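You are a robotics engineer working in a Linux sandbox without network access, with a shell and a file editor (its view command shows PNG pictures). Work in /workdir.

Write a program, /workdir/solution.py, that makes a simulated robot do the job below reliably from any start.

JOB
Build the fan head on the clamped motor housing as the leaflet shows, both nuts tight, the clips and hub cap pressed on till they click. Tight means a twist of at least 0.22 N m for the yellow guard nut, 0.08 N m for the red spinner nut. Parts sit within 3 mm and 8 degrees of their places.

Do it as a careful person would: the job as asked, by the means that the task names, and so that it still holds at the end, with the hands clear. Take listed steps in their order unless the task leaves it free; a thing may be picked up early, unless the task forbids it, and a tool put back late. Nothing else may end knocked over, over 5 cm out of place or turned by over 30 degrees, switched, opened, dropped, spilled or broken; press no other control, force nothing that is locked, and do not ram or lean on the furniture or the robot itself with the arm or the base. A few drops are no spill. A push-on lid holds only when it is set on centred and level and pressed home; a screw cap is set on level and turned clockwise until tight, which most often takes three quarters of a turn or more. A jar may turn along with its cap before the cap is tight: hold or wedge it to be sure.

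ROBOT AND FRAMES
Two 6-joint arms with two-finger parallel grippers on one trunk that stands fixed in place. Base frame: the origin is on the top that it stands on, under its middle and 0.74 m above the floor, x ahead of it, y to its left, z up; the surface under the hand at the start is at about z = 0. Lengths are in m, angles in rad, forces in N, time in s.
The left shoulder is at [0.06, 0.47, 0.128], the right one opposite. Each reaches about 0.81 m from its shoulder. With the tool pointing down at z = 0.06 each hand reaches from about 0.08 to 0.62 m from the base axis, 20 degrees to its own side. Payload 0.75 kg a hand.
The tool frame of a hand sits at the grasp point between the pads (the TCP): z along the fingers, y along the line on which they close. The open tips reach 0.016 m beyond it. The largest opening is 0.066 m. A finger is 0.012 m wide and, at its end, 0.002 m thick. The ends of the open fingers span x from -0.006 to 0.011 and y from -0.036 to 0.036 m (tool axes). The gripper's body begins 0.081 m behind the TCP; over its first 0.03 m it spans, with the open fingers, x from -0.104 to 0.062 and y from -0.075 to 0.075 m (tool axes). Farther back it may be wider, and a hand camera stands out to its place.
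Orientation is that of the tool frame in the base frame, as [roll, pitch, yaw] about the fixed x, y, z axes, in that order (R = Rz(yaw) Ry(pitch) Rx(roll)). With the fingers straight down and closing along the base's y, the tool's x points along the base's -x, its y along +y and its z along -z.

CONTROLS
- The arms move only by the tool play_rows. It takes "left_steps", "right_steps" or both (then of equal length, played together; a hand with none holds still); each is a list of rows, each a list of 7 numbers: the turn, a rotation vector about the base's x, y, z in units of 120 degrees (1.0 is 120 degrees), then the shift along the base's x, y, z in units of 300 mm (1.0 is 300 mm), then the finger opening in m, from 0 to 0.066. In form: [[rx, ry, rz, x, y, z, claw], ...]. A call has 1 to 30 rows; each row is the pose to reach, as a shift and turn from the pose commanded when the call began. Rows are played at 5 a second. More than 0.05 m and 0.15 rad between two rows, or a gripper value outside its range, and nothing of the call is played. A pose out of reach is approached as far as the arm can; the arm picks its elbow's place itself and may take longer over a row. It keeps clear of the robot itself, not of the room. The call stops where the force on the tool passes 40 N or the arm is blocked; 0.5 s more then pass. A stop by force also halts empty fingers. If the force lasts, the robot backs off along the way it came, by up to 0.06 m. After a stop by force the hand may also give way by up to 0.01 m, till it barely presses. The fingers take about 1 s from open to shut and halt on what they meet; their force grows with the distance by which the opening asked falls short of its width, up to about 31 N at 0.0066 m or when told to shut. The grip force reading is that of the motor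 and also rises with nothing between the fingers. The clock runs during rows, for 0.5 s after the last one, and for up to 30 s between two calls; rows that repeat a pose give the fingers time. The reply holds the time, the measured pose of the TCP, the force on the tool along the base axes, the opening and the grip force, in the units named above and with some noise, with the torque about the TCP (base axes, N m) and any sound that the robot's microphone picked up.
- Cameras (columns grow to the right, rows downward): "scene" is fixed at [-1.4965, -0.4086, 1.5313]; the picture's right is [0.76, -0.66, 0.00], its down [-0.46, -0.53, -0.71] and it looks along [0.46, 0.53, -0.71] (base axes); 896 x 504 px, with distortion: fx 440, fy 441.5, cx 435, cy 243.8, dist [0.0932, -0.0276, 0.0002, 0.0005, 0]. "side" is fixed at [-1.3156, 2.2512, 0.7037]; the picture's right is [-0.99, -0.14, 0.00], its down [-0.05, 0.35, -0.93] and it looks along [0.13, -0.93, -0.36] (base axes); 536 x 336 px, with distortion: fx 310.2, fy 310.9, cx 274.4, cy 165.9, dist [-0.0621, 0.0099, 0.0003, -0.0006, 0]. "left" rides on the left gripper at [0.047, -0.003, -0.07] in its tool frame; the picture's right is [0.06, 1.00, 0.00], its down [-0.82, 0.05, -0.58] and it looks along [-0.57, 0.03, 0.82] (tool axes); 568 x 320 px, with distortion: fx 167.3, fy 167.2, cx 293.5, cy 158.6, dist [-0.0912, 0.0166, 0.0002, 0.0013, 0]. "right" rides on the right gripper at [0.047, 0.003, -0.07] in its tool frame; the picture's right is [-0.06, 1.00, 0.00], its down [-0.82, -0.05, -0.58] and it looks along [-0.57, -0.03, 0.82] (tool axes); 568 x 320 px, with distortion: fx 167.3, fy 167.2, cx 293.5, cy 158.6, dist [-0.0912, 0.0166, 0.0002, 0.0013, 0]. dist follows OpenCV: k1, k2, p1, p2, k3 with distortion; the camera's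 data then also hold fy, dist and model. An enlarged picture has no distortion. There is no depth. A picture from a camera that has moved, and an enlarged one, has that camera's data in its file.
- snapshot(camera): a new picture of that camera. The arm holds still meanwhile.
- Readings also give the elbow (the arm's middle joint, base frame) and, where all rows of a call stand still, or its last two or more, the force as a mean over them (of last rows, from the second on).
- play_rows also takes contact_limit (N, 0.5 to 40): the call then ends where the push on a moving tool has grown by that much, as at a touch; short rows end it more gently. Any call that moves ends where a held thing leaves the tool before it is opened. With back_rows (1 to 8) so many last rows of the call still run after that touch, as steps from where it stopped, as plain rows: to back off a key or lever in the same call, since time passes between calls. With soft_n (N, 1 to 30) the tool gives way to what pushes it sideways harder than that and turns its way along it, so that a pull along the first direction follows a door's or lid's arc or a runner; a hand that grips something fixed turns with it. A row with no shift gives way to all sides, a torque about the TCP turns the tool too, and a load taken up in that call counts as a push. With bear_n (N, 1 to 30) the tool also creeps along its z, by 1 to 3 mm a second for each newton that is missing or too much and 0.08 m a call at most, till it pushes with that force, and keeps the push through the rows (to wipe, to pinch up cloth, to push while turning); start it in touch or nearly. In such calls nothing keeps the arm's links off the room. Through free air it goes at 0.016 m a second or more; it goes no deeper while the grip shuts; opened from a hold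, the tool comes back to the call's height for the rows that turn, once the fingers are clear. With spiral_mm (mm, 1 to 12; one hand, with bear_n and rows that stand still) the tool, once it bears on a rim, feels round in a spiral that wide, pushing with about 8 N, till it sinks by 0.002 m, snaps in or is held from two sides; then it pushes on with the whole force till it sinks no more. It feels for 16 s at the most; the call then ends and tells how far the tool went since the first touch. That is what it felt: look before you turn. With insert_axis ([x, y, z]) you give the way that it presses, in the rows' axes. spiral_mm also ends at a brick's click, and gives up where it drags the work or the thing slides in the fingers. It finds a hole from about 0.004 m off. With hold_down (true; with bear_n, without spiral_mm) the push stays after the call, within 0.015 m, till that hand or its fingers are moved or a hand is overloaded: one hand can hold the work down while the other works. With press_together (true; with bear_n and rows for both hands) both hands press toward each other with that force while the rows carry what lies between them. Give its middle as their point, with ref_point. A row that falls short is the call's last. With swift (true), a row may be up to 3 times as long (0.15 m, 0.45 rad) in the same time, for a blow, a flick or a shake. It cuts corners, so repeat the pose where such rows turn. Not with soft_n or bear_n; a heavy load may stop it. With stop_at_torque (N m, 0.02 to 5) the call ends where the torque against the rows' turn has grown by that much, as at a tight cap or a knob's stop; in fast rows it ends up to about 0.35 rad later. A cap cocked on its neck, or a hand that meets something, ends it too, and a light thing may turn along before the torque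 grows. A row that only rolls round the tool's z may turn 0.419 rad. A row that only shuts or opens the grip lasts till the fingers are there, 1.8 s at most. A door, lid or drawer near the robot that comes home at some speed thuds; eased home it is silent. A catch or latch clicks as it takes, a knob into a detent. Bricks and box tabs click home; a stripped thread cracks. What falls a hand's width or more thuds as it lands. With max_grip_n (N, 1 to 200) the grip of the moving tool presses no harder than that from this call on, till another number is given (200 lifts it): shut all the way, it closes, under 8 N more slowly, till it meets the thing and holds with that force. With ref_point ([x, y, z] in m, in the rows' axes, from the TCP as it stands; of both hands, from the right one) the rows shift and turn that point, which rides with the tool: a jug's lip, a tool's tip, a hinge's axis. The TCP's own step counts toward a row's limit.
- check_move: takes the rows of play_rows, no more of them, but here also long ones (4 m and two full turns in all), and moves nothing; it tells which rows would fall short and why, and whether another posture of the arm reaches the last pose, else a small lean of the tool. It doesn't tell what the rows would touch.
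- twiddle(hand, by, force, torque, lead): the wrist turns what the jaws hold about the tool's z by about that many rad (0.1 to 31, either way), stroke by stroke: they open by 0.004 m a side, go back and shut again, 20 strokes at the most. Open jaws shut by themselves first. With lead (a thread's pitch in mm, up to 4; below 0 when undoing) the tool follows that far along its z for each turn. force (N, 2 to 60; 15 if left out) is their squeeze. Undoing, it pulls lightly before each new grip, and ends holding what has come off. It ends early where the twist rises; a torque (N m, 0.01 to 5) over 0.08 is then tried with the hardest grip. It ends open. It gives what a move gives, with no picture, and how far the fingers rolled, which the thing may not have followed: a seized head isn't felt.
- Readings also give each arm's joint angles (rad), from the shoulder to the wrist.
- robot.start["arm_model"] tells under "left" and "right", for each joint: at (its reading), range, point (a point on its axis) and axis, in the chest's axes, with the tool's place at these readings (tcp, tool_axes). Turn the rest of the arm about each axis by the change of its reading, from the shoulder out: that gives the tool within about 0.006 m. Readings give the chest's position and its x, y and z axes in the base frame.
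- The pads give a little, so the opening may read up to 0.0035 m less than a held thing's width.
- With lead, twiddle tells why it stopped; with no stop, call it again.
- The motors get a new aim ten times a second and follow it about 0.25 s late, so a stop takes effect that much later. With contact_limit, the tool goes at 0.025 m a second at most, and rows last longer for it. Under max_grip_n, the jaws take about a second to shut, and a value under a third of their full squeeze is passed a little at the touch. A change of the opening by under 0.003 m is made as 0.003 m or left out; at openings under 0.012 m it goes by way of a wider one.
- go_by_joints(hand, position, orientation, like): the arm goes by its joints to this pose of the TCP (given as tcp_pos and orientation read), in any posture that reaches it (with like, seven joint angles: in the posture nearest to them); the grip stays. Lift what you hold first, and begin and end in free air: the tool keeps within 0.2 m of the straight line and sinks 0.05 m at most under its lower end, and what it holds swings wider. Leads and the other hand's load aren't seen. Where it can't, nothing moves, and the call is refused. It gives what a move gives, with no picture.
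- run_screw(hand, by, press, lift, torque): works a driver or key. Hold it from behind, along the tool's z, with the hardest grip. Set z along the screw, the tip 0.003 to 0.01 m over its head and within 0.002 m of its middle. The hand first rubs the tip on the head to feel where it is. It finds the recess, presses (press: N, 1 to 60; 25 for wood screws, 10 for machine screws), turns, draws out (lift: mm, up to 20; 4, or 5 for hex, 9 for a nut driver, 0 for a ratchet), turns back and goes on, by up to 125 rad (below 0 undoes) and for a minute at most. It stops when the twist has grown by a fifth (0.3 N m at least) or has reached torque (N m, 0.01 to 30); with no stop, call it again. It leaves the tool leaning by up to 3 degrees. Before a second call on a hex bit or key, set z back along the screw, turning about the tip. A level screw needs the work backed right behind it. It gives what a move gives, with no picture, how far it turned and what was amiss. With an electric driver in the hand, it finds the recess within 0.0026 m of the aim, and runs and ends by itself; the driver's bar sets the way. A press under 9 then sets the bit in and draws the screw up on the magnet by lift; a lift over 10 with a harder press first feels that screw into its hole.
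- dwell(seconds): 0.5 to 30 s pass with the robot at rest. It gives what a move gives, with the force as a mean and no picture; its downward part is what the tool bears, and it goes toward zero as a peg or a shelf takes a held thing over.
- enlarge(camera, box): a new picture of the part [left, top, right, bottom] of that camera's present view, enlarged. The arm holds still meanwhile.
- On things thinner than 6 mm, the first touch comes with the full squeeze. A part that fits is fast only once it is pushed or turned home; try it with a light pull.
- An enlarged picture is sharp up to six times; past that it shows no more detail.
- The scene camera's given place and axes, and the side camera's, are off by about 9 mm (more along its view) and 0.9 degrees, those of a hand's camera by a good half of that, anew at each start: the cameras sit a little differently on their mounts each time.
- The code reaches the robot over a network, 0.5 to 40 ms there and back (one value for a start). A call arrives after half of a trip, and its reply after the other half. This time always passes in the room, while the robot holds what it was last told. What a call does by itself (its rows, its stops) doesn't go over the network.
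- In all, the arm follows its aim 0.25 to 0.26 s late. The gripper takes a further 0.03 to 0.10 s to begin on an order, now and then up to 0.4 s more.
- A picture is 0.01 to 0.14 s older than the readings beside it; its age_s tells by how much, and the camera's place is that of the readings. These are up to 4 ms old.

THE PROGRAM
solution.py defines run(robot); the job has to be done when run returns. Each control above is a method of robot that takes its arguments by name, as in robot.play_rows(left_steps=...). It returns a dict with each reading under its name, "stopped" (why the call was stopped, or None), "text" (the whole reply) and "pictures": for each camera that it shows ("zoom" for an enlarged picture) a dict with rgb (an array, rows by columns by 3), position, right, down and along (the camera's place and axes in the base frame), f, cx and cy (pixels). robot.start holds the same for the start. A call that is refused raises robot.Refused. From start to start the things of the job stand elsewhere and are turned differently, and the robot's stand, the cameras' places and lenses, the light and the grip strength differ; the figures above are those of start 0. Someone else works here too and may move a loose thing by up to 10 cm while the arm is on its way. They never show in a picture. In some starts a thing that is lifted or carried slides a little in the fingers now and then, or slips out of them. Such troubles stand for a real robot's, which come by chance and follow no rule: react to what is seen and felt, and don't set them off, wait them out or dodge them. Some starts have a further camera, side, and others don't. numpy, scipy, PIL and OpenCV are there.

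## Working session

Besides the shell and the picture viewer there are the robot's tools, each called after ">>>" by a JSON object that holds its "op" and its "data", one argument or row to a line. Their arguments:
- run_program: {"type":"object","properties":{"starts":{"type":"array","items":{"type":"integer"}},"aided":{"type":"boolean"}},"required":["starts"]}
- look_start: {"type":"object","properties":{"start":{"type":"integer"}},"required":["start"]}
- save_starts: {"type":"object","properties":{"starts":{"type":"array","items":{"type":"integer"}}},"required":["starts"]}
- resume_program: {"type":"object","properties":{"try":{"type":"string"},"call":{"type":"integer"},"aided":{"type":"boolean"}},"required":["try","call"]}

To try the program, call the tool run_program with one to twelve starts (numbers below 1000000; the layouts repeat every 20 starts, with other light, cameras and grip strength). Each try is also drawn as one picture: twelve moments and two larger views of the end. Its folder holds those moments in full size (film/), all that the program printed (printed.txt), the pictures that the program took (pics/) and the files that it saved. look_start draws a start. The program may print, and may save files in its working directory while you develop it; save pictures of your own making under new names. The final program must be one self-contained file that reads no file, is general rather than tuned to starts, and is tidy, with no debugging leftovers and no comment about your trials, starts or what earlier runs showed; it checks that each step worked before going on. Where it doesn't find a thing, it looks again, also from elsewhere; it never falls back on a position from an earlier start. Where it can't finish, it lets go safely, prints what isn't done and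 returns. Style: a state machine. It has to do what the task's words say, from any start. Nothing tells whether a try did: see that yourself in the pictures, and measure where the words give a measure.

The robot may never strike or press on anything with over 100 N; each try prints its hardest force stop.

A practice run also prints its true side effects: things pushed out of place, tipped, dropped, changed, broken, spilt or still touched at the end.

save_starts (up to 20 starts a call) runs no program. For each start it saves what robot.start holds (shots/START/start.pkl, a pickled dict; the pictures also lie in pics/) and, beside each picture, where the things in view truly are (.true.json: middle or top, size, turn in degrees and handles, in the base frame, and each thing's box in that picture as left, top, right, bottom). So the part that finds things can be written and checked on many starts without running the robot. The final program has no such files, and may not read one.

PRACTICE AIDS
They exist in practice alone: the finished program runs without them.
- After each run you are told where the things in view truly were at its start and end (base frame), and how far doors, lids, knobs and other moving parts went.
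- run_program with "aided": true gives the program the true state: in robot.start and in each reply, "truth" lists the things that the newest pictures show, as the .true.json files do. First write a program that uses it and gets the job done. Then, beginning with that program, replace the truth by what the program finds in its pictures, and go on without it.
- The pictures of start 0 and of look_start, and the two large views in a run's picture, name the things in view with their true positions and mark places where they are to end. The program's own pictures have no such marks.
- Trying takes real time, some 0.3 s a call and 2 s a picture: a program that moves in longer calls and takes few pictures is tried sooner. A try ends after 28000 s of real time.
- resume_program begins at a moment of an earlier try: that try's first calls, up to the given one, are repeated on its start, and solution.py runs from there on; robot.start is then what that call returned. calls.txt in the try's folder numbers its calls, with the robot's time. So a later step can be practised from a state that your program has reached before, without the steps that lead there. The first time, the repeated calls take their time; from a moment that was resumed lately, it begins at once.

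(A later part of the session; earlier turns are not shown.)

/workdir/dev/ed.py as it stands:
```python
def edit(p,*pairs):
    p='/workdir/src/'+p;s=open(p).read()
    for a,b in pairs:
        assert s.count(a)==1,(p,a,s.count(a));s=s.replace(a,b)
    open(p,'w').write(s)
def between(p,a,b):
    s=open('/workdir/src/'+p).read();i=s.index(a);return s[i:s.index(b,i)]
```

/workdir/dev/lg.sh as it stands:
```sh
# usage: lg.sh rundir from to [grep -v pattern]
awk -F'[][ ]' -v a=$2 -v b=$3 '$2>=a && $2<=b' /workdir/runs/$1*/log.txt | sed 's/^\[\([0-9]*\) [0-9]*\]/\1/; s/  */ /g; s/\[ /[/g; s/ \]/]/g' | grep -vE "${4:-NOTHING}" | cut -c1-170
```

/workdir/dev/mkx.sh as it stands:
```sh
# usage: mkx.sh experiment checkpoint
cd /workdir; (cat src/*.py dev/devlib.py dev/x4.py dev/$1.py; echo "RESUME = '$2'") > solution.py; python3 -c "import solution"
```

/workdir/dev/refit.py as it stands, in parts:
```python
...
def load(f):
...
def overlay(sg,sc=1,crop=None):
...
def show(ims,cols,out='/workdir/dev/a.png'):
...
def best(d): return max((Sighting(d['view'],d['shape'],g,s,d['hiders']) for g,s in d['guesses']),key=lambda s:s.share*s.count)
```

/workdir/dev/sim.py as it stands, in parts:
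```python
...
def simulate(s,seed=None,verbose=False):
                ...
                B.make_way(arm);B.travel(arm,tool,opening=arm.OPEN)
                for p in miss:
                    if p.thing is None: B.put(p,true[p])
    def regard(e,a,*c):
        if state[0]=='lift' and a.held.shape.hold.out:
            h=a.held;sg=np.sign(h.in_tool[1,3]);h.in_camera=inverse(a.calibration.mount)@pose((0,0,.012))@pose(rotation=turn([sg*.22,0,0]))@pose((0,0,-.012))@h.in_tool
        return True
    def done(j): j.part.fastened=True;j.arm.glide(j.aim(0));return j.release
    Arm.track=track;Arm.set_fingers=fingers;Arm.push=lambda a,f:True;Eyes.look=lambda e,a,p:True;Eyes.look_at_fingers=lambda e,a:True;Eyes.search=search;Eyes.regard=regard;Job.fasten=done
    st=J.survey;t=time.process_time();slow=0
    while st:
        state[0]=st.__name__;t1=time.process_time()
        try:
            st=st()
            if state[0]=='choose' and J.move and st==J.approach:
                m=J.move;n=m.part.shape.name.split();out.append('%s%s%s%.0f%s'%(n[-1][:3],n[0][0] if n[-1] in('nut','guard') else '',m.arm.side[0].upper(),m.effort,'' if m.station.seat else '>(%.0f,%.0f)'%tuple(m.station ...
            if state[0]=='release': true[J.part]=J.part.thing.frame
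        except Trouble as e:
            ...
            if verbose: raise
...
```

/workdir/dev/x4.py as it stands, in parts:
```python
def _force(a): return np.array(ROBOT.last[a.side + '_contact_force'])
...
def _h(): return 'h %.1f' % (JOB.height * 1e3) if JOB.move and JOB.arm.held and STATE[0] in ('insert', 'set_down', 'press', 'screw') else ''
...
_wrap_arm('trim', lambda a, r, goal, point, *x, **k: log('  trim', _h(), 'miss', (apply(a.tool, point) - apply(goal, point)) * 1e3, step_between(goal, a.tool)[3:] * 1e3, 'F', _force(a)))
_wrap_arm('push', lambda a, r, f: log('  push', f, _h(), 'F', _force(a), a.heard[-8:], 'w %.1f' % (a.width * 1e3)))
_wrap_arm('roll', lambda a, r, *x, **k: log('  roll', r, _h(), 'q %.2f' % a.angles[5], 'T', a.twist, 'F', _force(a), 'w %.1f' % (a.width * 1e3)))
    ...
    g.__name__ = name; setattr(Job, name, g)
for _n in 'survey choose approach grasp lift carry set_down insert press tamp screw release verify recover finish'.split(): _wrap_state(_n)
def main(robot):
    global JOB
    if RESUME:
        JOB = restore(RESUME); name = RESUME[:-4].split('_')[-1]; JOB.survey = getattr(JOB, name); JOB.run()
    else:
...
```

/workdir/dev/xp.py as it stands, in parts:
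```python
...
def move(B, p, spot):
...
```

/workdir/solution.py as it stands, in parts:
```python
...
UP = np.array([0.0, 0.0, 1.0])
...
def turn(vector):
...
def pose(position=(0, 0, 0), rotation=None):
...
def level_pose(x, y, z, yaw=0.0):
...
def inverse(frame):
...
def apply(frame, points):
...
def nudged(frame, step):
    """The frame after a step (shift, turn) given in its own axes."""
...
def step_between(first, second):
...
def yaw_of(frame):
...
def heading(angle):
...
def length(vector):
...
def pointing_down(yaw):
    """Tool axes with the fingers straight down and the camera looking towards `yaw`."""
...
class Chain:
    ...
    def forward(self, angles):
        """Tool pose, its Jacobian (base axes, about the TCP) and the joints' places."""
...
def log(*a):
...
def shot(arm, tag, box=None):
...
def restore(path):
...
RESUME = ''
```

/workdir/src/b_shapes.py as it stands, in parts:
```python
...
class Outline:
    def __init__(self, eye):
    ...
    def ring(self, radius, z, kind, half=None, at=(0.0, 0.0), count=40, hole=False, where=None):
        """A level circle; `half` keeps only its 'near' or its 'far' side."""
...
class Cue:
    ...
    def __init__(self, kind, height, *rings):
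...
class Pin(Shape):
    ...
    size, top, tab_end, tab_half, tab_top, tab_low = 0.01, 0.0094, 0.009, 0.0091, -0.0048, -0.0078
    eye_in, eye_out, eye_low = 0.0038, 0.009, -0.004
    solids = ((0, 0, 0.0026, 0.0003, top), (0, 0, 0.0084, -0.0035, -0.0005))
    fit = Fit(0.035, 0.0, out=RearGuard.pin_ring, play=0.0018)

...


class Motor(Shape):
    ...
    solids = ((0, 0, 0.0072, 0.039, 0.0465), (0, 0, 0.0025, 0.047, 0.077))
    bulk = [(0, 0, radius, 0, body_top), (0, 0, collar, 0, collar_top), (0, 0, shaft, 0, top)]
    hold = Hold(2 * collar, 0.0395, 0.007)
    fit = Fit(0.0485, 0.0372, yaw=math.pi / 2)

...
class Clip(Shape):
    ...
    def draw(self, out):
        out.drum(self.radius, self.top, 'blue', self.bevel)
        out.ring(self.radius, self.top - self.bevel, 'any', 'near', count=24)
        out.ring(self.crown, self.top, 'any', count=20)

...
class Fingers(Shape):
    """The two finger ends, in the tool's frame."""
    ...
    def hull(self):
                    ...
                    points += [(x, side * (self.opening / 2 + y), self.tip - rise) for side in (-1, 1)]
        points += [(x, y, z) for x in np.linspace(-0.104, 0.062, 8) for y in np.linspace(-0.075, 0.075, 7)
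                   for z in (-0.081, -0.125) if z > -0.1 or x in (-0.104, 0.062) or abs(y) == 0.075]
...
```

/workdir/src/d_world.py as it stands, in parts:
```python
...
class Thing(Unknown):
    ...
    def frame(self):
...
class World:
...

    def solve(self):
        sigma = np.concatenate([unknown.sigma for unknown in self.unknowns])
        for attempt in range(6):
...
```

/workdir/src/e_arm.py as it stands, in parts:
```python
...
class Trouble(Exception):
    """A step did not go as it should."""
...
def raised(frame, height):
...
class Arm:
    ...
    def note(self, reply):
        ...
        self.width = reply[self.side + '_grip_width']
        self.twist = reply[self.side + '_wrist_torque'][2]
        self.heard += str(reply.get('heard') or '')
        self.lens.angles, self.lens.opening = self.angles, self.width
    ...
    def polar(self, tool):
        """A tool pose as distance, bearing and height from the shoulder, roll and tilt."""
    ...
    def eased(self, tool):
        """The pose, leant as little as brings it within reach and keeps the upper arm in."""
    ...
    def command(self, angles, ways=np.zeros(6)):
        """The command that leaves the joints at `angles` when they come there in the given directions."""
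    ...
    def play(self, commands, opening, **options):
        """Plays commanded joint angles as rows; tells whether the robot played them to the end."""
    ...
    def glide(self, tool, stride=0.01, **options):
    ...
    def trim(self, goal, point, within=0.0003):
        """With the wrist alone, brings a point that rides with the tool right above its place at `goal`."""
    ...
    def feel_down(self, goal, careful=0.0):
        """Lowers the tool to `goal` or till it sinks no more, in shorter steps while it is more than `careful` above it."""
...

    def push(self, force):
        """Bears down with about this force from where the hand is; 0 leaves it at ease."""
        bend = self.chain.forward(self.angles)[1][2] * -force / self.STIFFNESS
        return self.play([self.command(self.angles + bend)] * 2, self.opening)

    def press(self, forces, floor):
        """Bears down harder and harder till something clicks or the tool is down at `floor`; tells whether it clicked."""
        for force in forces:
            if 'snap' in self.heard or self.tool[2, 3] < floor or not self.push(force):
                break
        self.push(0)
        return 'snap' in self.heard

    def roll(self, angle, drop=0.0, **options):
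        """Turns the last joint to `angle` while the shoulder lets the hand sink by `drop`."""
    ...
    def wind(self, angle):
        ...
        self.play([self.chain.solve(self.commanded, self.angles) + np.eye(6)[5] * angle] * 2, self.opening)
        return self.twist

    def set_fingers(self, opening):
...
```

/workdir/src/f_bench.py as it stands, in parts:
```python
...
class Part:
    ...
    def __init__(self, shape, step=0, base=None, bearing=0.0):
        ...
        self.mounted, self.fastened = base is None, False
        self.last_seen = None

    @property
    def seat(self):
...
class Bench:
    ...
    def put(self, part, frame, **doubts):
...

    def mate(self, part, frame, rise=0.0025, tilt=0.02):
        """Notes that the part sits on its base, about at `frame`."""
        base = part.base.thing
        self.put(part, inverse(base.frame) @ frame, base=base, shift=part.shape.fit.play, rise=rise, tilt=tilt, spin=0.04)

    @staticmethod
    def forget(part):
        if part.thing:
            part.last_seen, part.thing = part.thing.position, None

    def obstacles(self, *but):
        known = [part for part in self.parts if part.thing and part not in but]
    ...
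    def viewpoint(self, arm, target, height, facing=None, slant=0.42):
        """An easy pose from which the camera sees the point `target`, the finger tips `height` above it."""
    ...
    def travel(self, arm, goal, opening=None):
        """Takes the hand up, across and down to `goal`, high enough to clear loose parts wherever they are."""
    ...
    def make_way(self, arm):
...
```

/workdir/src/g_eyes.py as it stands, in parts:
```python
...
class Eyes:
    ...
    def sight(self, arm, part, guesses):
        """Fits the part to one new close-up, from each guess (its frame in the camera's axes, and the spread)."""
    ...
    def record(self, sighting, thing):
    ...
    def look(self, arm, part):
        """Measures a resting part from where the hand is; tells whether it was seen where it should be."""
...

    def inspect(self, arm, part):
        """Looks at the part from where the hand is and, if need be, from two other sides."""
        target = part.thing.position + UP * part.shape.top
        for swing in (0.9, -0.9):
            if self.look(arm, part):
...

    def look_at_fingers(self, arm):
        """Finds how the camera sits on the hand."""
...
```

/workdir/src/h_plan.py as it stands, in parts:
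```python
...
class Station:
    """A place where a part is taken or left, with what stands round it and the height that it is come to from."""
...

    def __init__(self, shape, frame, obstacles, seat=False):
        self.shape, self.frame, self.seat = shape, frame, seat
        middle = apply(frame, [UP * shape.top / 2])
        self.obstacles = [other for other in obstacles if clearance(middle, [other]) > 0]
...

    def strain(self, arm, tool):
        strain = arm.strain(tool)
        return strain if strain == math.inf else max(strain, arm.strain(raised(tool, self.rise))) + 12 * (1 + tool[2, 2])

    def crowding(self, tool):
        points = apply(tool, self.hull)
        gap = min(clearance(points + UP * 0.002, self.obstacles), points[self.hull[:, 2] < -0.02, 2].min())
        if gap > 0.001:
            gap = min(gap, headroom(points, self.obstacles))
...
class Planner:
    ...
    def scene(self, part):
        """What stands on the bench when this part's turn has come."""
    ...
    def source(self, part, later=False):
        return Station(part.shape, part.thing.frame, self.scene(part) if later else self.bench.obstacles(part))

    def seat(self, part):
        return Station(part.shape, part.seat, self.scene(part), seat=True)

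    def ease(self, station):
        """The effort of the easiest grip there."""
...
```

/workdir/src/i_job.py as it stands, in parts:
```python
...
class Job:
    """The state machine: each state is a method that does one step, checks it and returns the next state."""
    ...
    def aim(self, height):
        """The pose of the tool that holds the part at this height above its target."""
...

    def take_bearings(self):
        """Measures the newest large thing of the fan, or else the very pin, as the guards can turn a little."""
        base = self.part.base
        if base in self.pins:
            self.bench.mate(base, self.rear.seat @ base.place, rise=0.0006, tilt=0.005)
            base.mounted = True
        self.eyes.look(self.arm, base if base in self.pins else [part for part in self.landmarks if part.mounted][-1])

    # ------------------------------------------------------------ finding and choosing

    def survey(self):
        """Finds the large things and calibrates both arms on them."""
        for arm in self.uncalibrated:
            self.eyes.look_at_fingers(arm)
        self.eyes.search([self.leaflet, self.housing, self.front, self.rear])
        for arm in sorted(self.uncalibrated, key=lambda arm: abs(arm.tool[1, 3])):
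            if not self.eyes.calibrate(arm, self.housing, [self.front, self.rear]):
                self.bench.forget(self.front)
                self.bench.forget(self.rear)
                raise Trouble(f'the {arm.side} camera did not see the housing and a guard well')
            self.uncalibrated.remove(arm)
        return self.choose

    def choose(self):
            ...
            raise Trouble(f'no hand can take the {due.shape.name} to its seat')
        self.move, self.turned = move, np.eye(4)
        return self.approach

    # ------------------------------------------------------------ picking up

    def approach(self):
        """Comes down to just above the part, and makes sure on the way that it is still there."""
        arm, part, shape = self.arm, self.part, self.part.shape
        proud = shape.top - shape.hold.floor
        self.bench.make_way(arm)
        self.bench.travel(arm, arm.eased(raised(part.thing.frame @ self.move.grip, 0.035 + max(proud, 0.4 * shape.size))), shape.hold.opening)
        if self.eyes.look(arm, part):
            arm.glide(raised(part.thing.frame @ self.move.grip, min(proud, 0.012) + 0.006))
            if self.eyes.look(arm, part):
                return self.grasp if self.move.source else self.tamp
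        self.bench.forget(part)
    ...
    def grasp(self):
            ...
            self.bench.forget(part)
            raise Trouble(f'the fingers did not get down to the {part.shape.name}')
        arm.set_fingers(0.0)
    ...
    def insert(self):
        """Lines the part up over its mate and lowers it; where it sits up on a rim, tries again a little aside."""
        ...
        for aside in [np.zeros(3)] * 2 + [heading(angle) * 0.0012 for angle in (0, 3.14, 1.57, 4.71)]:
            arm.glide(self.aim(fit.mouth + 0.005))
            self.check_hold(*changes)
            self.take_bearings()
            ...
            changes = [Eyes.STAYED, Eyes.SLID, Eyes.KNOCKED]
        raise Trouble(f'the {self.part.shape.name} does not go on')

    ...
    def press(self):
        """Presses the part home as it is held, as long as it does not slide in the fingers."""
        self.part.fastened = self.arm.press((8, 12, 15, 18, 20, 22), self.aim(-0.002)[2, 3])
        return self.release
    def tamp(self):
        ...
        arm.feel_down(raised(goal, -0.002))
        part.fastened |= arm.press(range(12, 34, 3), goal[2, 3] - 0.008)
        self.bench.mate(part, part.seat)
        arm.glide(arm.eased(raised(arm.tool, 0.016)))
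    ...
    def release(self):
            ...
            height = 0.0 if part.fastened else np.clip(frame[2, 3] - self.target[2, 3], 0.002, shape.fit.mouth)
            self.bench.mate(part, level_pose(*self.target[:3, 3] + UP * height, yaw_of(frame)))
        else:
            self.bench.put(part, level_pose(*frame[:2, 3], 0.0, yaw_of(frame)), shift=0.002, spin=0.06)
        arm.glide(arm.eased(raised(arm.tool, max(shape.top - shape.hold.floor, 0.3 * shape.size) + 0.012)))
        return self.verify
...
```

View /workdir/dev/a.png

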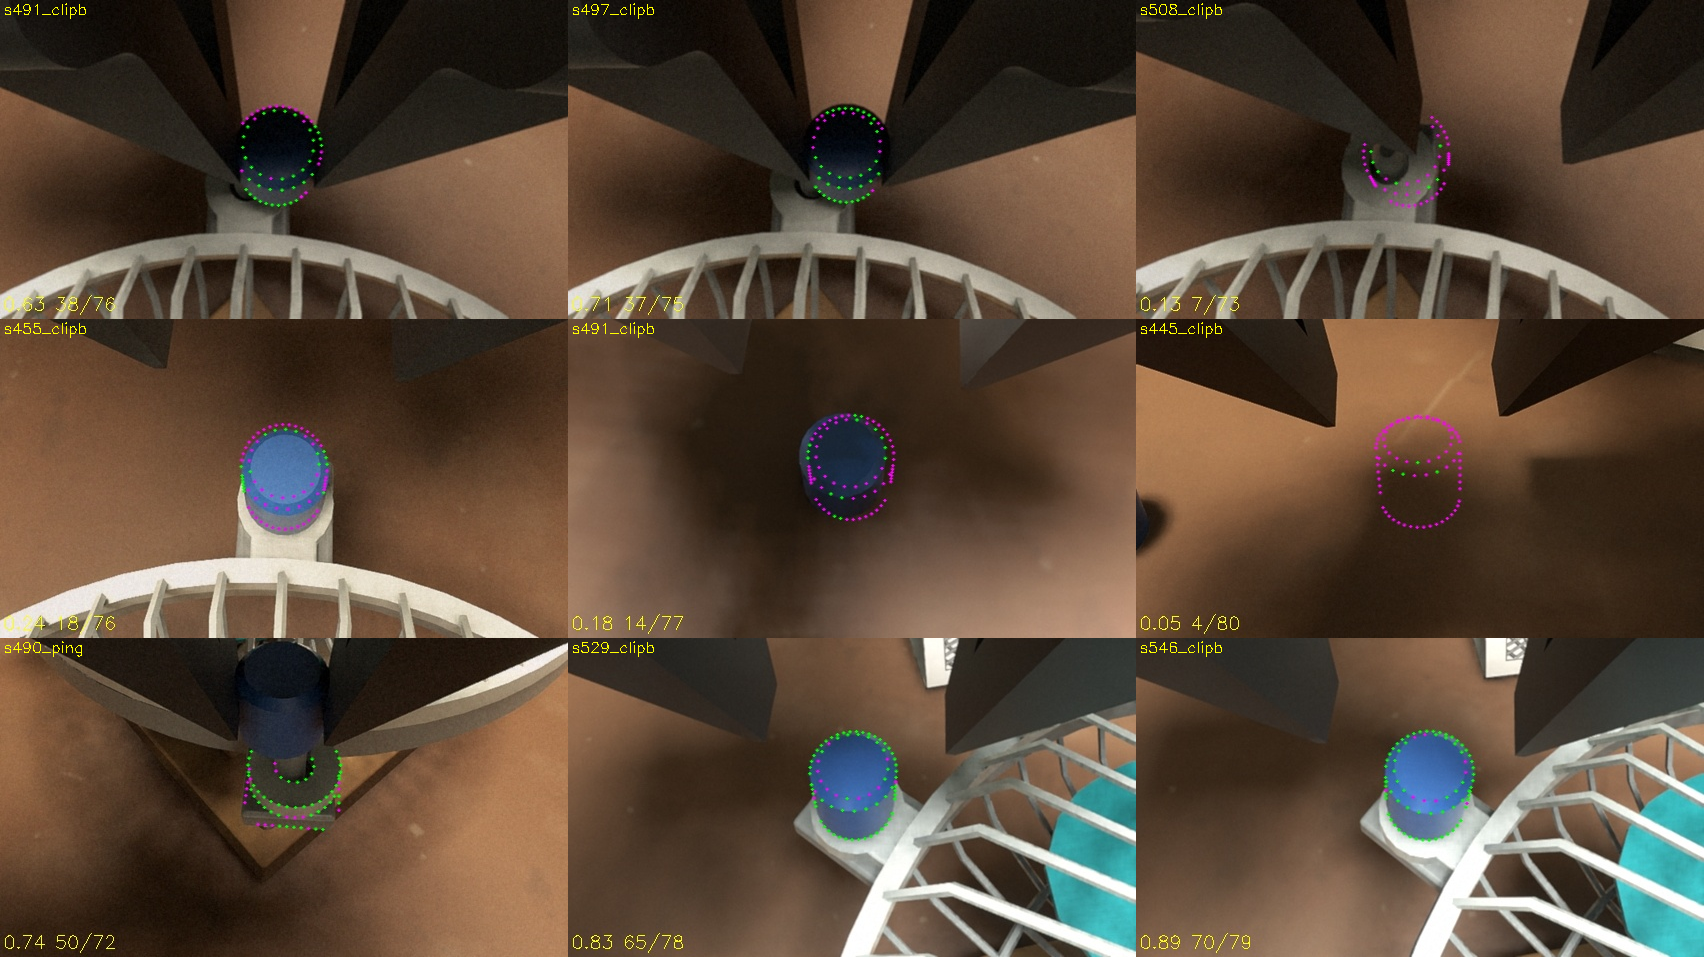

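```bash
cd /workdir; grep -h "guard pin" runs/036*/log.txt | awk '{printf "%s/%s ", $6,$8}'; echo; grep -c "look nothing" runs/036*/log.txt | tr '\n' ' '; sh dev/lg.sh 036_start64 1 45 'STATE|glide|push' | cut -c1-130
```

```text
0.58/35/71 0.79/23/54 0.79/34/50 0.90/43/48 0.61/37/71 0.79/23/53 0.84/38/48 0.77/49/71 0.78/46/71 0.74/50/72 0.75/48/70 0.69/47/72 0.67/38/71 0.82/50/71 0.78/43/70 0.66/35/69 0.53/29/70 0.70/42/70 0.64/39/72 0.75/43/71 0.68/21/55 0.81/22/54 0.86/30/48 0.79/48/72 0.75/47/71 0.83/30/54 0.76/29/49 0.80/52/72 0.45/29/73 0.68/23/51 0.81/35/50 
runs/036_start60/log.txt:25 runs/036_start61/log.txt:1 runs/036_start62/log.txt:2 runs/036_start63/log.txt:1 runs/036_start64/log.txt:4 runs/036_start65/log.txt:1 runs/036_start66/log.txt:4 runs/036_start67/log.txt:3 runs/036_start68/log.txt:1 runs/036_start69/log.txt:5 1 fingers fingers 1.00 n 72/72 moved [0.6 -0.6 -7.6 8.5 0.9 -4.7]
2 fingers fingers 1.00 n 72/72 moved [-0.3 4. 5.8 -5.3 0.6 0.8]
6 spot leaflet 0.78 0.82 n 63/96 moved [-3.8 2.7 8.7 -3.5 -17.8 76.4]
7 spot motor housing 0.35 0.39 0.36 0.71 0.73 0.72 0.36 0.43 n 55/99 moved [-2.6 2.3 3.9 2.6 2.3 67.2]
8 spot white front guard 0.14 0.28 0.25 0.08 0.36 n 25/130 moved [-21.6 -23.9 0.9 -1.5 0.9 130.2]
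9 spot white front guard 0.31 0.14 0.12 0.12 0.31 n 25/126 moved [-14. 23.6 0.3 -0.6 -0.6 68.2]
10 spot white front guard 0.21 0.08 0.09 0.10 0.17 n 19/126 moved [11.7 19.4 0.2 0.3 -0.9 -69.8]
11 spot grey rear guard 0.13 0.16 0.17 0.08 0.19 n 28/222 moved [31.6 14.1 0.5 -1.6 2.6 146.5]
12 spot grey rear guard 0.11 0.12 0.11 0.07 0.10 n 16/220 moved [21.7 6.7 -0.1 0.5 0.9 9.9]
13 spot grey rear guard 0.10 0.09 0.08 0.06 0.07 n 21/221 moved [27.3 -17. -0.3 -0.3 0.9 7.8]
16 spot white front guard 0.40 0.37 0.31 0.66 0.77 n 99/135 moved [-23.5 -41.8 -33.4 75.5 -67.2 -234.7]
17 spot grey rear guard 0.94 0.90 0.61 0.60 0.62 n 218/232 moved [-0.5 3.6 -5.1 -4.2 -6.4 19.]
19 look grey rear guard 0.15 n 30/232 moved [-0.7 1.2 -0.2 2.7 -0.8 -1.8]
20 look motor housing 0.45 n 36/80 moved [-5. -2.2 -0.6 -3.7 3.3 17.4]
22 look grey rear guard 0.13 n 9/221 moved [1.9 4.7 -0.8 4.4 -6.7 1.1]
23 look motor housing 0.12 n 13/104 moved [1.1 -1.5 1.2 -4. -3.2 1.4]
25 look grey rear guard 0.31 n 28/221 moved [-5.4 -1.7 -3.9 1.1 -2.9 6.3]
26 look motor housing 0.37 n 38/105 moved [0.2 3.8 -3.5 -0.1 -2.9 18.]
28 look grey rear guard 0.17 n 36/232 moved [1.1 -0.1 -0.1 -0.5 0.6 1.]
29 look motor housing 0.66 n 31/82 moved [-4.8 -4.7 0.5 -7.2 0.6 16.3]
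31 look grey rear guard 0.09 n 19/232 moved [0.4 -0.8 0.1 -2.4 0.8 3.8]
32 look motor housing 0.82 n 23/76 moved [-0.7 2.5 -2.9 10. 2. -3.9]
32 TROUBLE survey the left camera did not see the housing and a guard well
33 fingers fingers 1.00 n 72/72 moved [0. 0. -0. 0.1 -1.3 0.1]
34 fingers fingers 0.99 n 71/72 moved [-0. -0. 0. -0.8 -0.5 0.1]
38 spot white front guard 0.41 0.45 1.00 1.00 1.00 n 159/167 moved [1.7 1.4 2.7 -58. 53.2 312.]
39 spot grey rear guard 0.11 0.13 0.15 0.15 0.11 n 25/218 moved [16.1 24.5 0.8 4.5 1.4 -33.5]
40 spot grey rear guard 0.10 0.15 0.11 0.10 0.13 n 23/218 moved [3.1 32. 2.8 6.9 -4.8 253.2]
41 spot grey rear guard 0.04 0.08 0.10 0.11 0.11 n 19/219 moved [36.6 12.4 -6.2 -2.9 11.9 87.7]
```

```bash
cd /workdir; cat > dev/t.py <<'E'
import sys;sys.path.insert(0,'/workdir/dev')
from refit import *
D=[load(f) for f in sorted(glob.glob('runs/036*/s*_ping.pkl'))]
S=sorted((best(d) for d in D),key=lambda s:s.share)
show([overlay(s,2,(400,280)) for s in S[:11]]+[overlay(best(load('runs/036_start64/s016_guardw.pkl')),1,(400,280))],4)
E
python3 dev/t.py
```

```text
(no output)
```

View /workdir/dev/a.png

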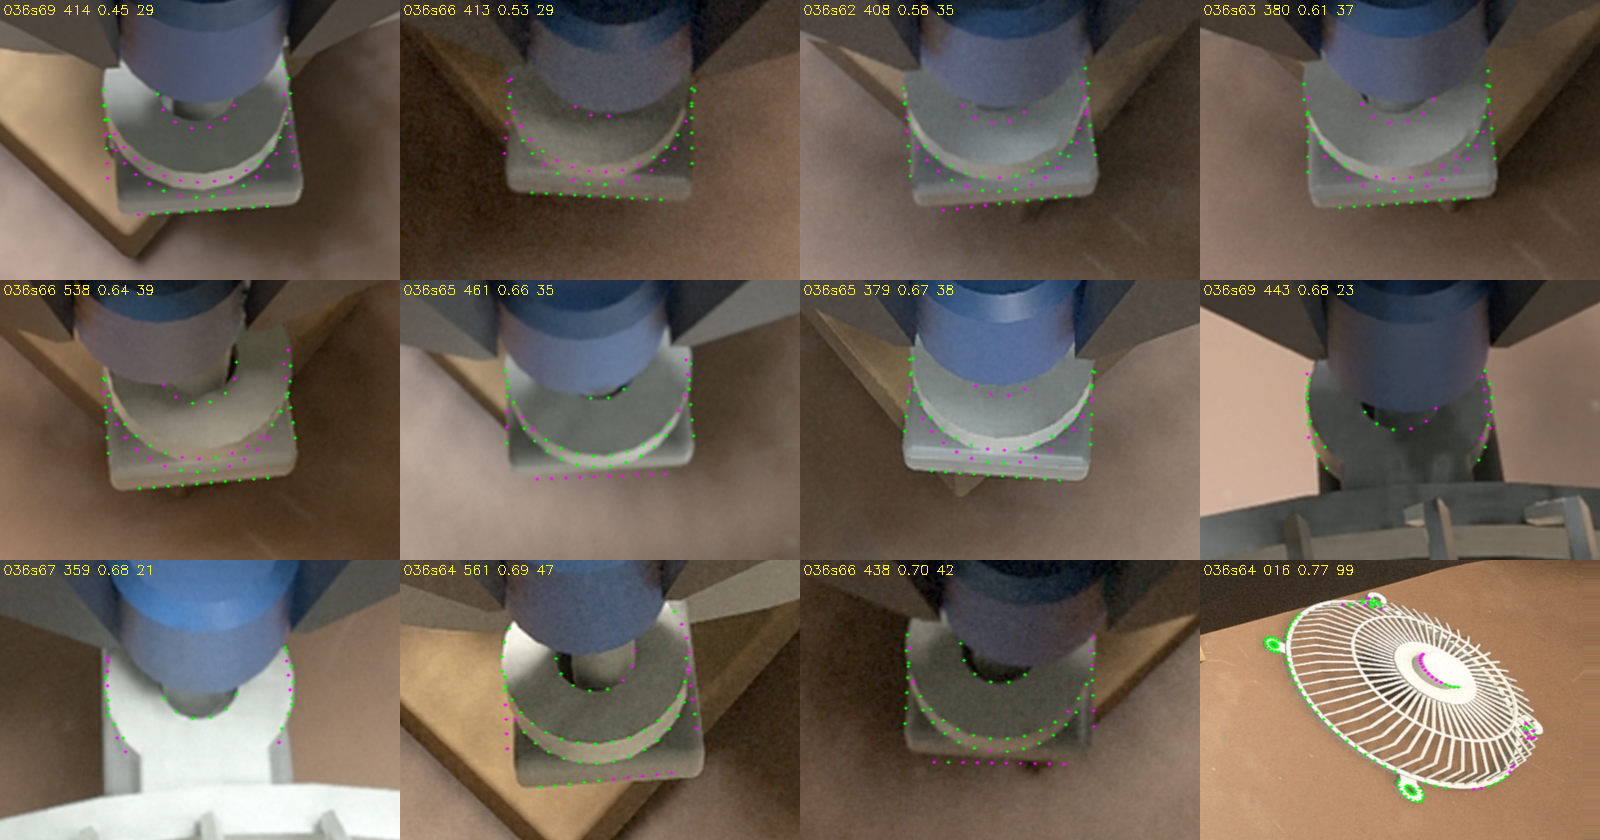

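```bash
cd /workdir; python3 - <<'E'
import sys;sys.path.insert(0,'/workdir/dev')
from ed import *
edit('b_shapes.py',
("    bulk = [(0, 0, radius, 0, body_top), (0, 0, collar, 0, collar_top), (0, 0, shaft, 0, top)]\n","    bulk = [(0, 0, radius, 0, top)]     # wide all the way up, lest the shaft pass between the points of a hull\n"),
("np.linspace(-0.104, 0.062, 8) for y in np.linspace(-0.075, 0.075, 7)","np.linspace(-0.104, 0.062, 10) for y in np.linspace(-0.075, 0.075, 9)"),
("    eye_in, eye_out, eye_low = 0.0038, 0.009, -0.004\n","    eye_in, eye_out, eye_low, rough = 0.0038, 0.009, -0.004, 0.00025\n"),
("        out.ring(self.radius, self.top - self.bevel, 'any', 'near', count=24)\n        out.ring(self.crown","        out.ring(self.radius, self.top - self.bevel, 'any', count=24)\n        out.ring(self.crown"))
edit('d_world.py',
("    def solve(self):\n        sigma",'''    def discard(self, calibration):
        """Drops what one arm has seen of the things."""
        self.records = [record for record in self.records if record[0] is not calibration or record[2] is None]
        self.solve()

    def solve(self):
        sigma'''))
edit('e_arm.py',
("        self.twist = reply[self.side + '_wrist_torque'][2]\n","        self.wrench = np.r_[reply[self.side + '_contact_force'], reply[self.side + '_wrist_torque']]\n"),
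("        return self.twist\n","        return self.wrench[5]\n"),
(between('e_arm.py','    def push(self, force)','    def roll('),'''    def push(self, force, lead=0.0):
        """Bears down with about this force from where the hand is; 0 leaves it at ease."""
        bend = self.chain.forward(self.angles)[1][2] * -force / self.STIFFNESS
        return self.play([self.command(self.angles + bend) + lead] * 2, self.opening)

    def press(self, forces, floor):
        """Bears down harder and harder till something clicks or the tool is down at `floor`; tells whether it clicked.
        Shoulder and elbow are led by the readings, so that the push stays straight."""
        lead = np.zeros(6)
        for force in forces:
            if 'snap' in self.heard or self.tool[2, 3] < floor or not self.push(force, lead):
                break
            excess = self.chain.forward(self.angles)[1].T @ (self.wrench - np.eye(6)[2] * force)
            lead += excess / self.STIFFNESS * [0, 0.4, 0.5, 0, 0, 0]
        self.push(0)
        return 'snap' in self.heard

'''))
edit('f_bench.py',
("        self.last_seen = None\n","        self.last_seen = None\n        self.mishaps = []       # poses of a tool in which taking or mounting it went wrong\n"),
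(between('f_bench.py','    def mate(','    @staticmethod\n    def forget'),'''    def mate(self, part, frame, rise=0.0025, tilt=0.02):
        """Notes that the part sits on its base, about at `frame`."""
        base, spin = part.base.thing, 0.015 if part.shape.keyed else 0.04
        self.put(part, inverse(base.frame) @ frame, base=base, shift=part.shape.fit.play, rise=rise, tilt=tilt, spin=spin)

    def loosen(self, part):
        """Allows for the part to have been nudged."""
        thing = part.thing
        self.put(part, nudged(thing.anchor, thing.value), base=thing.base, shift=0.003, spin=0.05, rise=thing.sigma[2], tilt=thing.sigma[3])

'''))
edit('g_eyes.py',
("    def inspect(self, arm, part):",'''    def find(self, arm, part):
        """The same for a loose part, which may be a little off where it was."""
        if self.look(arm, part):
            return True
        self.bench.loosen(part)
        return self.look(arm, part)

    def circle(self, arm, part, height, swings):
        """Looks at the part from several sides; yields from each whether it was seen."""
        target = part.thing.position + UP * part.shape.top
        for swing in swings:
            self.bench.travel(arm, self.bench.viewpoint(arm, target, height, arm.polar(pose(target))[1] + swing), arm.OPEN)
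            yield self.look(arm, part)

    def inspect(self, arm, part):'''),
(between('g_eyes.py','        target = part.thing.position + UP * part.shape.top\n        for swing in (0.9','    def look_at_fingers'),"        return self.look(arm, part) or any(self.circle(arm, part, 0.06, (0.9, -0.9)))\n\n"))
edit('h_plan.py',
("    def __init__(self, shape, frame, obstacles, seat=False):\n        self.shape, self.frame, self.seat = shape, frame, seat\n","    def __init__(self, shape, frame, obstacles, mishaps=(), seat=False):\n        self.shape, self.frame, self.seat = shape, frame, seat\n        self.mishaps = [tool for tool in mishaps if length(tool[:3, 3] - frame[:3, 3]) < shape.size + shape.top + 0.04]\n"),
(between('h_plan.py','    def strain(self, arm, tool):','    def crowding'),'''    def strain(self, arm, tool):
        strain = arm.strain(tool)
        if strain == math.inf:
            return strain
        shun = sum(3 * math.exp(-3 * length(step_between(mishap, tool)[3:]) ** 2) for mishap in self.mishaps)
        return max(strain, arm.strain(raised(tool, self.rise))) + 12 * (1 + tool[2, 2]) + shun

'''),
("self.scene(part) if later else self.bench.obstacles(part))","self.scene(part) if later else self.bench.obstacles(part), part.mishaps)"),
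("self.scene(part), seat=True)","self.scene(part), part.mishaps, seat=True)"))
edit('i_job.py',
(between('i_job.py','    def take_bearings','    # ------------------------------------------------------------ finding'),'''    def take_bearings(self):
        """Measures the newest large thing of the fan, or the pin that a clip is to go on, from where the hand is."""
        base = self.part.base
        return self.eyes.look(self.arm, base if base in self.pins else [part for part in self.landmarks if part.mounted][-1])

    def find_pin(self):
        """Measures the pin afresh, as the guards can turn a little, with the held clip out of the line of sight."""
        arm, pin = self.arm, self.part.base
        self.bench.mate(pin, self.rear.seat @ pin.place, rise=0.0006, tilt=0.005)
        pin.mounted = True
        for ahead in (0.018, 0.03):
            arm.glide(arm.eased(pose(-heading(yaw_of(arm.tool)) * ahead) @ self.aim(0.02 + ahead)))
            if self.take_bearings():
                return arm.glide(arm.eased(self.aim(0.03)))
        raise Trouble('the pin for the clip is not to be seen')

    def blame(self, trouble):
        """Notes how the tool stood, so that the next plan takes another way."""
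        self.part.mishaps.append(self.arm.tool)
        return Trouble(trouble)

'''),
("                self.bench.forget(self.front)\n                self.bench.forget(self.rear)\n","                self.bench.world.discard(arm.calibration)\n                for part in (self.housing, self.front, self.rear):\n                    self.bench.forget(part)\n"),
("        self.move, self.turned = move, np.eye(4)\n        return self.approach\n",'''        self.move, self.turned = move, np.eye(4)
        return self.measure if due is self.front and move.station.seat else self.approach

    def measure(self):
        """Finds anew how the rear guard is turned on its key, as its pins are to meet the eyes of the front guard."""
        self.bench.make_way(self.arm)
        self.bench.mate(self.rear, self.housing.thing.frame @ self.rear.thing.anchor, rise=0.0006, tilt=0.005)
        if sum(self.eyes.circle(self.arm, self.rear, 0.11, (-1.0, 0.0, 1.0))) < 2:
            raise Trouble('the pins of the rear guard are not to be seen')
        return self.approach
'''),
("        if self.eyes.look(arm, part):\n            arm.glide(raised(part.thing.frame @ self.move.grip, min(proud, 0.012) + 0.006))\n            if self.eyes.look(arm, part):\n",
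 "        if self.eyes.find(arm, part):\n            arm.glide(arm.eased(raised(part.thing.frame @ self.move.grip, min(proud, 0.012) + 0.006)))\n            if self.eyes.find(arm, part):\n"),
("raise Trouble(f'the fingers did not get down to","raise self.blame(f'the fingers did not get down to"),
("            arm.glide(self.aim(fit.mouth + 0.005))\n","            if self.part.base in self.pins:\n                self.find_pin()\n            arm.glide(self.aim(fit.mouth + 0.005))\n"),
("raise Trouble(f'the {self.part.shape.name} does not go on')","raise self.blame(f'the {self.part.shape.name} does not go on')"),
("self.arm.press((8, 12, 15, 18, 20, 22), self.aim(-0.002)[2, 3])","self.arm.press((8, 12, 16, 19, 22, 24, 26), self.aim(-0.002)[2, 3])"),
("range(12, 34, 3), goal[2, 3] - 0.008)\n","range(12, 37, 3), goal[2, 3] - 0.008)\n        part.mishaps.append(goal)\n"),
(between('i_job.py',"            self.bench.mate(part, level_pose(*self.target","        else:\n            self.bench.put(part, level_pose(*frame"),"            self.bench.mate(part, level_pose(*self.target[:3, 3] + UP * height, yaw_of(self.target if shape.keyed else frame)))\n"))
E
sed -i 's/a\.twist/a.wrench[5]/g; s/survey choose approach/survey choose measure approach/; s/if name == .choose. and r == j.approach:/if name == "choose" and r in (j.approach, j.measure):/' dev/x4.py
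python3 - <<'E'
p='/workdir/dev/x4.py';s=open(p).read()
s=s.replace("lambda a, r, f: log('  push'","lambda a, r, f, *x: log('  push'")
s=s.replace("JOB = restore(RESUME); name","JOB = restore(RESUME); [p.__dict__.setdefault('mishaps', []) for p in JOB.parts + JOB.pins]; name")
open(p,'w').write(s)
p='/workdir/dev/sim.py';s=open(p).read()
s=s.replace("st==J.approach","st in(J.approach,J.measure)").replace("Arm.push=lambda a,f:True","Arm.push=lambda a,f,l=0:True")
open(p,'w').write(s)
E
cat > dev/x6.py <<'E'

def touches(self):
    kind, lean, opening, off = VARIANT
    for facing in np.arange(self.FACINGS) * 2 * math.pi / self.FACINGS:
        for sg in (1, -1):
            tool = pose(rotation=pointing_down(0) @ turn([sg * lean, 0, 0] if kind == 'side' else [0, sg * lean, 0]))
            p = (Fingers.middle, -off * np.sign(tool[2, 1]), Fingers.tip) if kind == 'side' else (Fingers.middle - off * np.sign(tool[2, 0]), 0, Fingers.tip)
            tool[:3, 3] = UP * self.shape.top - apply(tool, p)
            yield 0, level_pose(0, 0, 0, facing) @ tool
Station.touches = touches
def tamp(self):
    arm, part = self.arm, self.part
    goal = part.thing.frame @ self.move.grip
    arm.heard = ''
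    arm.set_fingers(VARIANT[2])
    arm.glide(raised(goal, 0.005))
    arm.trim(goal, apply(inverse(self.move.grip), UP * part.shape.top), 0.0005)
    arm.feel_down(raised(goal, -0.002))
    shot(arm, 'tamp', [230, 90, 360, 190])
    part.fastened |= arm.press(range(12, 37, 2), goal[2, 3] - 0.008)
    log('tip', (apply(arm.tool, apply(inverse(self.move.grip), UP * part.shape.top)) - apply(goal, apply(inverse(self.move.grip), UP * part.shape.top))) * 1e3)
    shot(arm, 'tamp', [230, 90, 360, 190])
    return None
Job.tamp = tamp
E
sh dev/mkx.sh x6 /workdir/runs/036_start62/ck_524_choose.pkl; echo "VARIANT = ('side', 0.12, 0.0, 0.0013)" >> solution.py
```

```text
(no output)
```

>>> {"op": "resume_program", "data": {
  "try": "036_start62",
  "call": 524
}}

```text
start 62: the program ran to its end; ended at 971 s after 22 calls; force stops 0; side effects: fh clip2 is still touched; picture: runs/037_start62/film.png
truly, at the start (base frame, m): fan motor middle [0.288, 0.03, 0.039], turned -92.0 degrees; grey rear guard middle [0.325, 0.212, 0.022], turned -80.0 degrees; teal rotor middle [0.568, 0.205, 0.01], turned -68.0 degrees; white front guard middle [0.24, -0.183, 0.026], turned -105.0 degrees; yellow guard nut middle [0.383, 0.406, 0.007], turned 177.0 degrees; red spinner nut middle [0.475, 0.024, 0.008], turned 63.0 degrees; teal hub cap middle [0.249, -0.384, 0.007], turned 146.0 degrees; blue guard clip middle [0.27, 0.071, 0.007], turned 153.0 degrees; blue guard clip middle [0.375, -0.337, 0.007], turned -163.0 degrees; blue guard clip middle [0.441, -0.107, 0.007], turned 149.0 degrees; blue guard clip middle [0.37, -0.442, 0.007], turned 129.0 degrees; leaflet middle [0.631, -0.196, 0.133], turned -88.0 degrees
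truly, at the end (base frame, m): fan motor middle [0.36, -0.021, 0.087], turned -94.0 degrees; grey rear guard middle [0.36, -0.02, 0.092], turned -90.0 degrees; teal rotor middle [0.353, -0.024, 0.106], turned -116.0 degrees; white front guard middle [0.359, -0.02, 0.127], turned -90.0 degrees; yellow guard nut middle [0.36, -0.02, 0.081], turned 89.0 degrees; red spinner nut middle [0.36, -0.021, 0.124], turned 12.0 degrees; teal hub cap middle [0.249, -0.384, 0.007], turned 146.0 degrees; blue guard clip middle [0.284, 0.056, 0.112], turned -112.0 degrees; blue guard clip middle [0.436, -0.096, 0.112], turned 158.0 degrees; blue guard clip middle [0.435, 0.056, 0.112], turned -154.0 degrees; blue guard clip middle [0.284, -0.096, 0.112], turned 174.0 degrees; leaflet middle [0.631, -0.196, 0.133], turned -88.0 degrees
```

```bash
cd /workdir; sh dev/lg.sh 037_start62 524 570 'STATE|held|fingers' | cut -c1-125;  python3 dev/grid.py dev/a.png 2 1 runs/037_start62/p*_tamp.jpg; sed -i "s/^VARIANT.*/VARIANT = ('pitch', 0.12, 0.005, 0.0042)/" solution.py
```

```text
524 MOVE blue guard clip left effort 2.0 from [445.7 52.6 105.5] to seat lean 0.00 TAMP
527 look blue guard clip 0.93 n 85/91 moved [0.1 -1.6 0.6 0.7 -0.3 -0.2]
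528 glide miss [-0.9 -0.8 2.3] [7.4 -2.9 0.9] F [-8.3 9.3 -4.1] w 27.0
529 look blue guard clip 0.88 n 83/94 moved [-0.4 -0.7 0.4 -0.4 -1.8 -0.2]
531 glide miss [-0.3 -0.6 3.1] [4.3 -3.2 0.4] F [-14.5 14. -6.3] w 0.0
532 trim miss [-0.1 0.3 9.9] [0.3 -5.4 -1.] F [-12.3 13.2 -6.6]
533 glide miss [-0.3 -0.1 2.8] [2.3 -1.4 -2.] F [-12.5 12.6 -5.7] w 0.0
534 glide miss [-0.1 -0.1 4.] [0.4 0.7 -0.4] F [-14.7 15.9 -5.7] w 0.0
535 glide miss [-0.2 0.3 -0.5] [0.4 0.7 -1.6] F [5.5 -5. 2.] w 0.0
536 glide miss [0.4 -0.1 4.3] [9.4 0.8 -1.9] F [0.5 -0.5 3.8] w 0.0
538 push 12 F [12.5 -12.3 21.6] w 0.0
539 push 14 F [-3.6 6.3 8.2] w 0.0
540 push 16 F [12.1 -11.3 23.1] w 0.0
541 push 18 F [-6.7 8.9 7.5] w 0.0
542 push 20 F [5. -3.9 20.8] w 0.0
543 push 22 F [11.1 -10.6 25.5] w 0.0
544 REPLY play_rows None snap []
544 push 24 F [-6.7 8.2 11.4] snap w 0.0
545 push 0 F [0.4 0. -0.2] snap w 0.0
545 tip [-0.3 0.9 -1.3]
546 cpu 0.4684025919999999
```

View /workdir/dev/a.png

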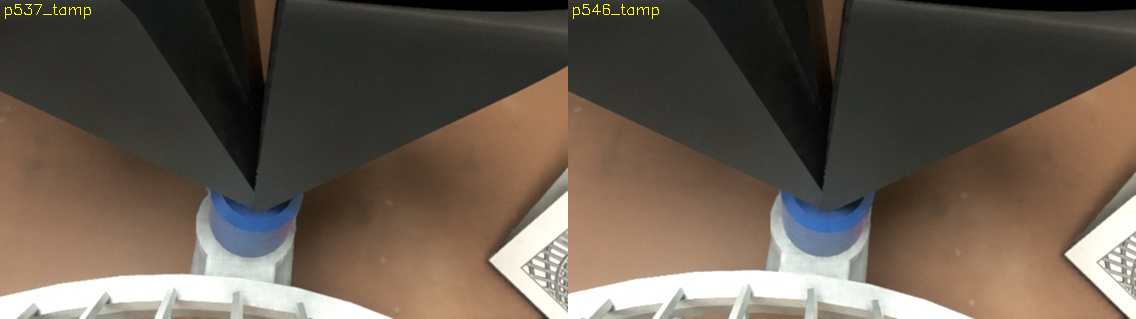

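```bash
cd /workdir; python3 - <<'E'
import sys;sys.path.insert(0,'/workdir/dev')
from ed import *
edit('e_arm.py',
(between('e_arm.py','    def push(self, force','    def roll('),'''    def push(self, force):
        """Bears down with about this force, the elbow holding back by its friction; 0 leaves the arm at ease."""
        bend = self.chain.forward(self.angles)[1][2] * -force / self.STIFFNESS
        return self.play([self.command(self.angles + bend, np.sign(bend) * [0, 0, -1, 0, 0, 0])] * 2, self.opening)

    def press(self, forces, floor):
        """Bears down harder and harder till something clicks or the tool is down at `floor`; tells whether it clicked."""
        for force in forces:
            if 'snap' in self.heard or self.tool[2, 3] < floor or not self.push(force):
                break
        self.push(0)
        return 'snap' in self.heard

'''))
p='/workdir/dev/x4.py';s=open(p).read()
s=s.replace("log('  push', f, _h(), 'F', _force(a),","log('  push', f, _h(), 'F', _force(a), 'at', a.tool[:3, 3] * 1e3,");open(p,'w').write(s)
E
sh dev/mkx.sh x6 /workdir/runs/036_start62/ck_524_choose.pkl; echo "VARIANT = ('side', 0.12, 0.0, 0.0013)" >> solution.py
```

```text
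(no output)
```

>>> {"op": "resume_program", "data": {
  "try": "036_start62",
  "call": 524
}}

```text
start 62: the program ran to its end; ended at 975 s after 23 calls; force stops 0; side effects: fh clip2 is still touched; picture: runs/038_start62/film.png
truly, at the start (base frame, m): fan motor middle [0.288, 0.03, 0.039], turned -92.0 degrees; grey rear guard middle [0.325, 0.212, 0.022], turned -80.0 degrees; teal rotor middle [0.568, 0.205, 0.01], turned -68.0 degrees; white front guard middle [0.24, -0.183, 0.026], turned -105.0 degrees; yellow guard nut middle [0.383, 0.406, 0.007], turned 177.0 degrees; red spinner nut middle [0.475, 0.024, 0.008], turned 63.0 degrees; teal hub cap middle [0.249, -0.384, 0.007], turned 146.0 degrees; blue guard clip middle [0.27, 0.071, 0.007], turned 153.0 degrees; blue guard clip middle [0.375, -0.337, 0.007], turned -163.0 degrees; blue guard clip middle [0.441, -0.107, 0.007], turned 149.0 degrees; blue guard clip middle [0.37, -0.442, 0.007], turned 129.0 degrees; leaflet middle [0.631, -0.196, 0.133], turned -88.0 degrees
truly, at the end (base frame, m): grey rear guard middle [0.36, -0.02, 0.092], turned -90.0 degrees; teal rotor middle [0.353, -0.024, 0.106], turned -116.0 degrees; white front guard middle [0.359, -0.02, 0.127], turned -90.0 degrees; yellow guard nut middle [0.36, -0.02, 0.081], turned 89.0 degrees; teal hub cap middle [0.249, -0.384, 0.007], turned 146.0 degrees; blue guard clip middle [0.284, 0.056, 0.112], turned -112.0 degrees; blue guard clip middle [0.435, -0.096, 0.112], turned 158.0 degrees; blue guard clip middle [0.436, 0.055, 0.112], turned -154.0 degrees; blue guard clip middle [0.284, -0.096, 0.112], turned 174.0 degrees; leaflet middle [0.631, -0.196, 0.133], turned -88.0 degrees
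```

```bash
cd /workdir; sh dev/lg.sh 038_start62 535 570 'STATE|held|fingers' | cut -c1-125; sed -i "s/^VARIANT.*/VARIANT = ('pitch', 0.12, 0.005, 0.0042)/" solution.py
```

```text
536 trim miss [0.5 -0.3 12.5] [4.4 -1. 0.9] F [-13. 13.6 -6.5]
537 glide miss [-0.2 -0. 0.5] [1.4 -2.9 0.2] F [-10.3 11.8 -6.5] w 0.0
538 glide miss [-0.2 0.3 1.2] [1.4 -0.8 1.1] F [7.2 -6.3 3.5] w 0.0
539 glide miss [0.5 -0.1 1.9] [4.4 1.1 -0.7] F [-7.2 7.9 -1.1] w 0.0
540 glide miss [0.3 0.1 4.6] [8.4 1.2 -0.] F [-5.7 5.6 0.5] w 0.0
542 push 12 F [13.8 -13.5 19.9] at [447.8 56. 135.6] w 0.0
543 push 14 F [0.5 2.5 12.3] at [447.4 56.5 135.7] w 0.0
544 push 16 F [7. -4.7 17.1] at [447.6 56.8 135.5] w 0.0
545 REPLY play_rows None snap []
545 push 18 F [15.1 -12.7 23.4] at [447.6 57. 134.6] snap w 0.0
546 push 0 F [16.3 -17. 8.4] at [447.9 56.8 134.3] snap w 0.0
546 tip [-0.5 0.7 -1.8]
547 cpu 0.468417886
```

>>> {"op": "resume_program", "data": {
  "try": "036_start62",
  "call": 524
}}

```text
start 62: the program ran to its end; ended at 976 s after 25 calls; force stops 0; side effects: none; picture: runs/039_start62/film.png
truly, at the start (base frame, m): fan motor middle [0.288, 0.03, 0.039], turned -92.0 degrees; grey rear guard middle [0.325, 0.212, 0.022], turned -80.0 degrees; teal rotor middle [0.568, 0.205, 0.01], turned -68.0 degrees; white front guard middle [0.24, -0.183, 0.026], turned -105.0 degrees; yellow guard nut middle [0.383, 0.406, 0.007], turned 177.0 degrees; red spinner nut middle [0.475, 0.024, 0.008], turned 63.0 degrees; teal hub cap middle [0.249, -0.384, 0.007], turned 146.0 degrees; blue guard clip middle [0.27, 0.071, 0.007], turned 153.0 degrees; blue guard clip middle [0.375, -0.337, 0.007], turned -163.0 degrees; blue guard clip middle [0.441, -0.107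, 0.007], turned 149.0 degrees; blue guard clip middle [0.37, -0.442, 0.007], turned 129.0 degrees; leaflet middle [0.631, -0.196, 0.133], turned -88.0 degrees
truly, at the end (base frame, m): fan motor middle [0.36, -0.021, 0.087], turned -94.0 degrees; grey rear guard middle [0.36, -0.02, 0.092], turned -90.0 degrees; teal rotor middle [0.353, -0.024, 0.106], turned -116.0 degrees; white front guard middle [0.359, -0.02, 0.127], turned -90.0 degrees; yellow guard nut middle [0.36, -0.02, 0.081], turned 89.0 degrees; teal hub cap middle [0.249, -0.384, 0.007], turned 146.0 degrees; blue guard clip middle [0.284, 0.055, 0.112], turned -112.0 degrees; blue guard clip middle [0.436, -0.096, 0.112], turned 158.0 degrees; blue guard clip middle [0.435, 0.056, 0.112], turned -152.0 degrees; blue guard clip middle [0.284, -0.096, 0.112], turned 174.0 degrees; leaflet middle [0.631, -0.196, 0.133], turned -88.0 degrees
```

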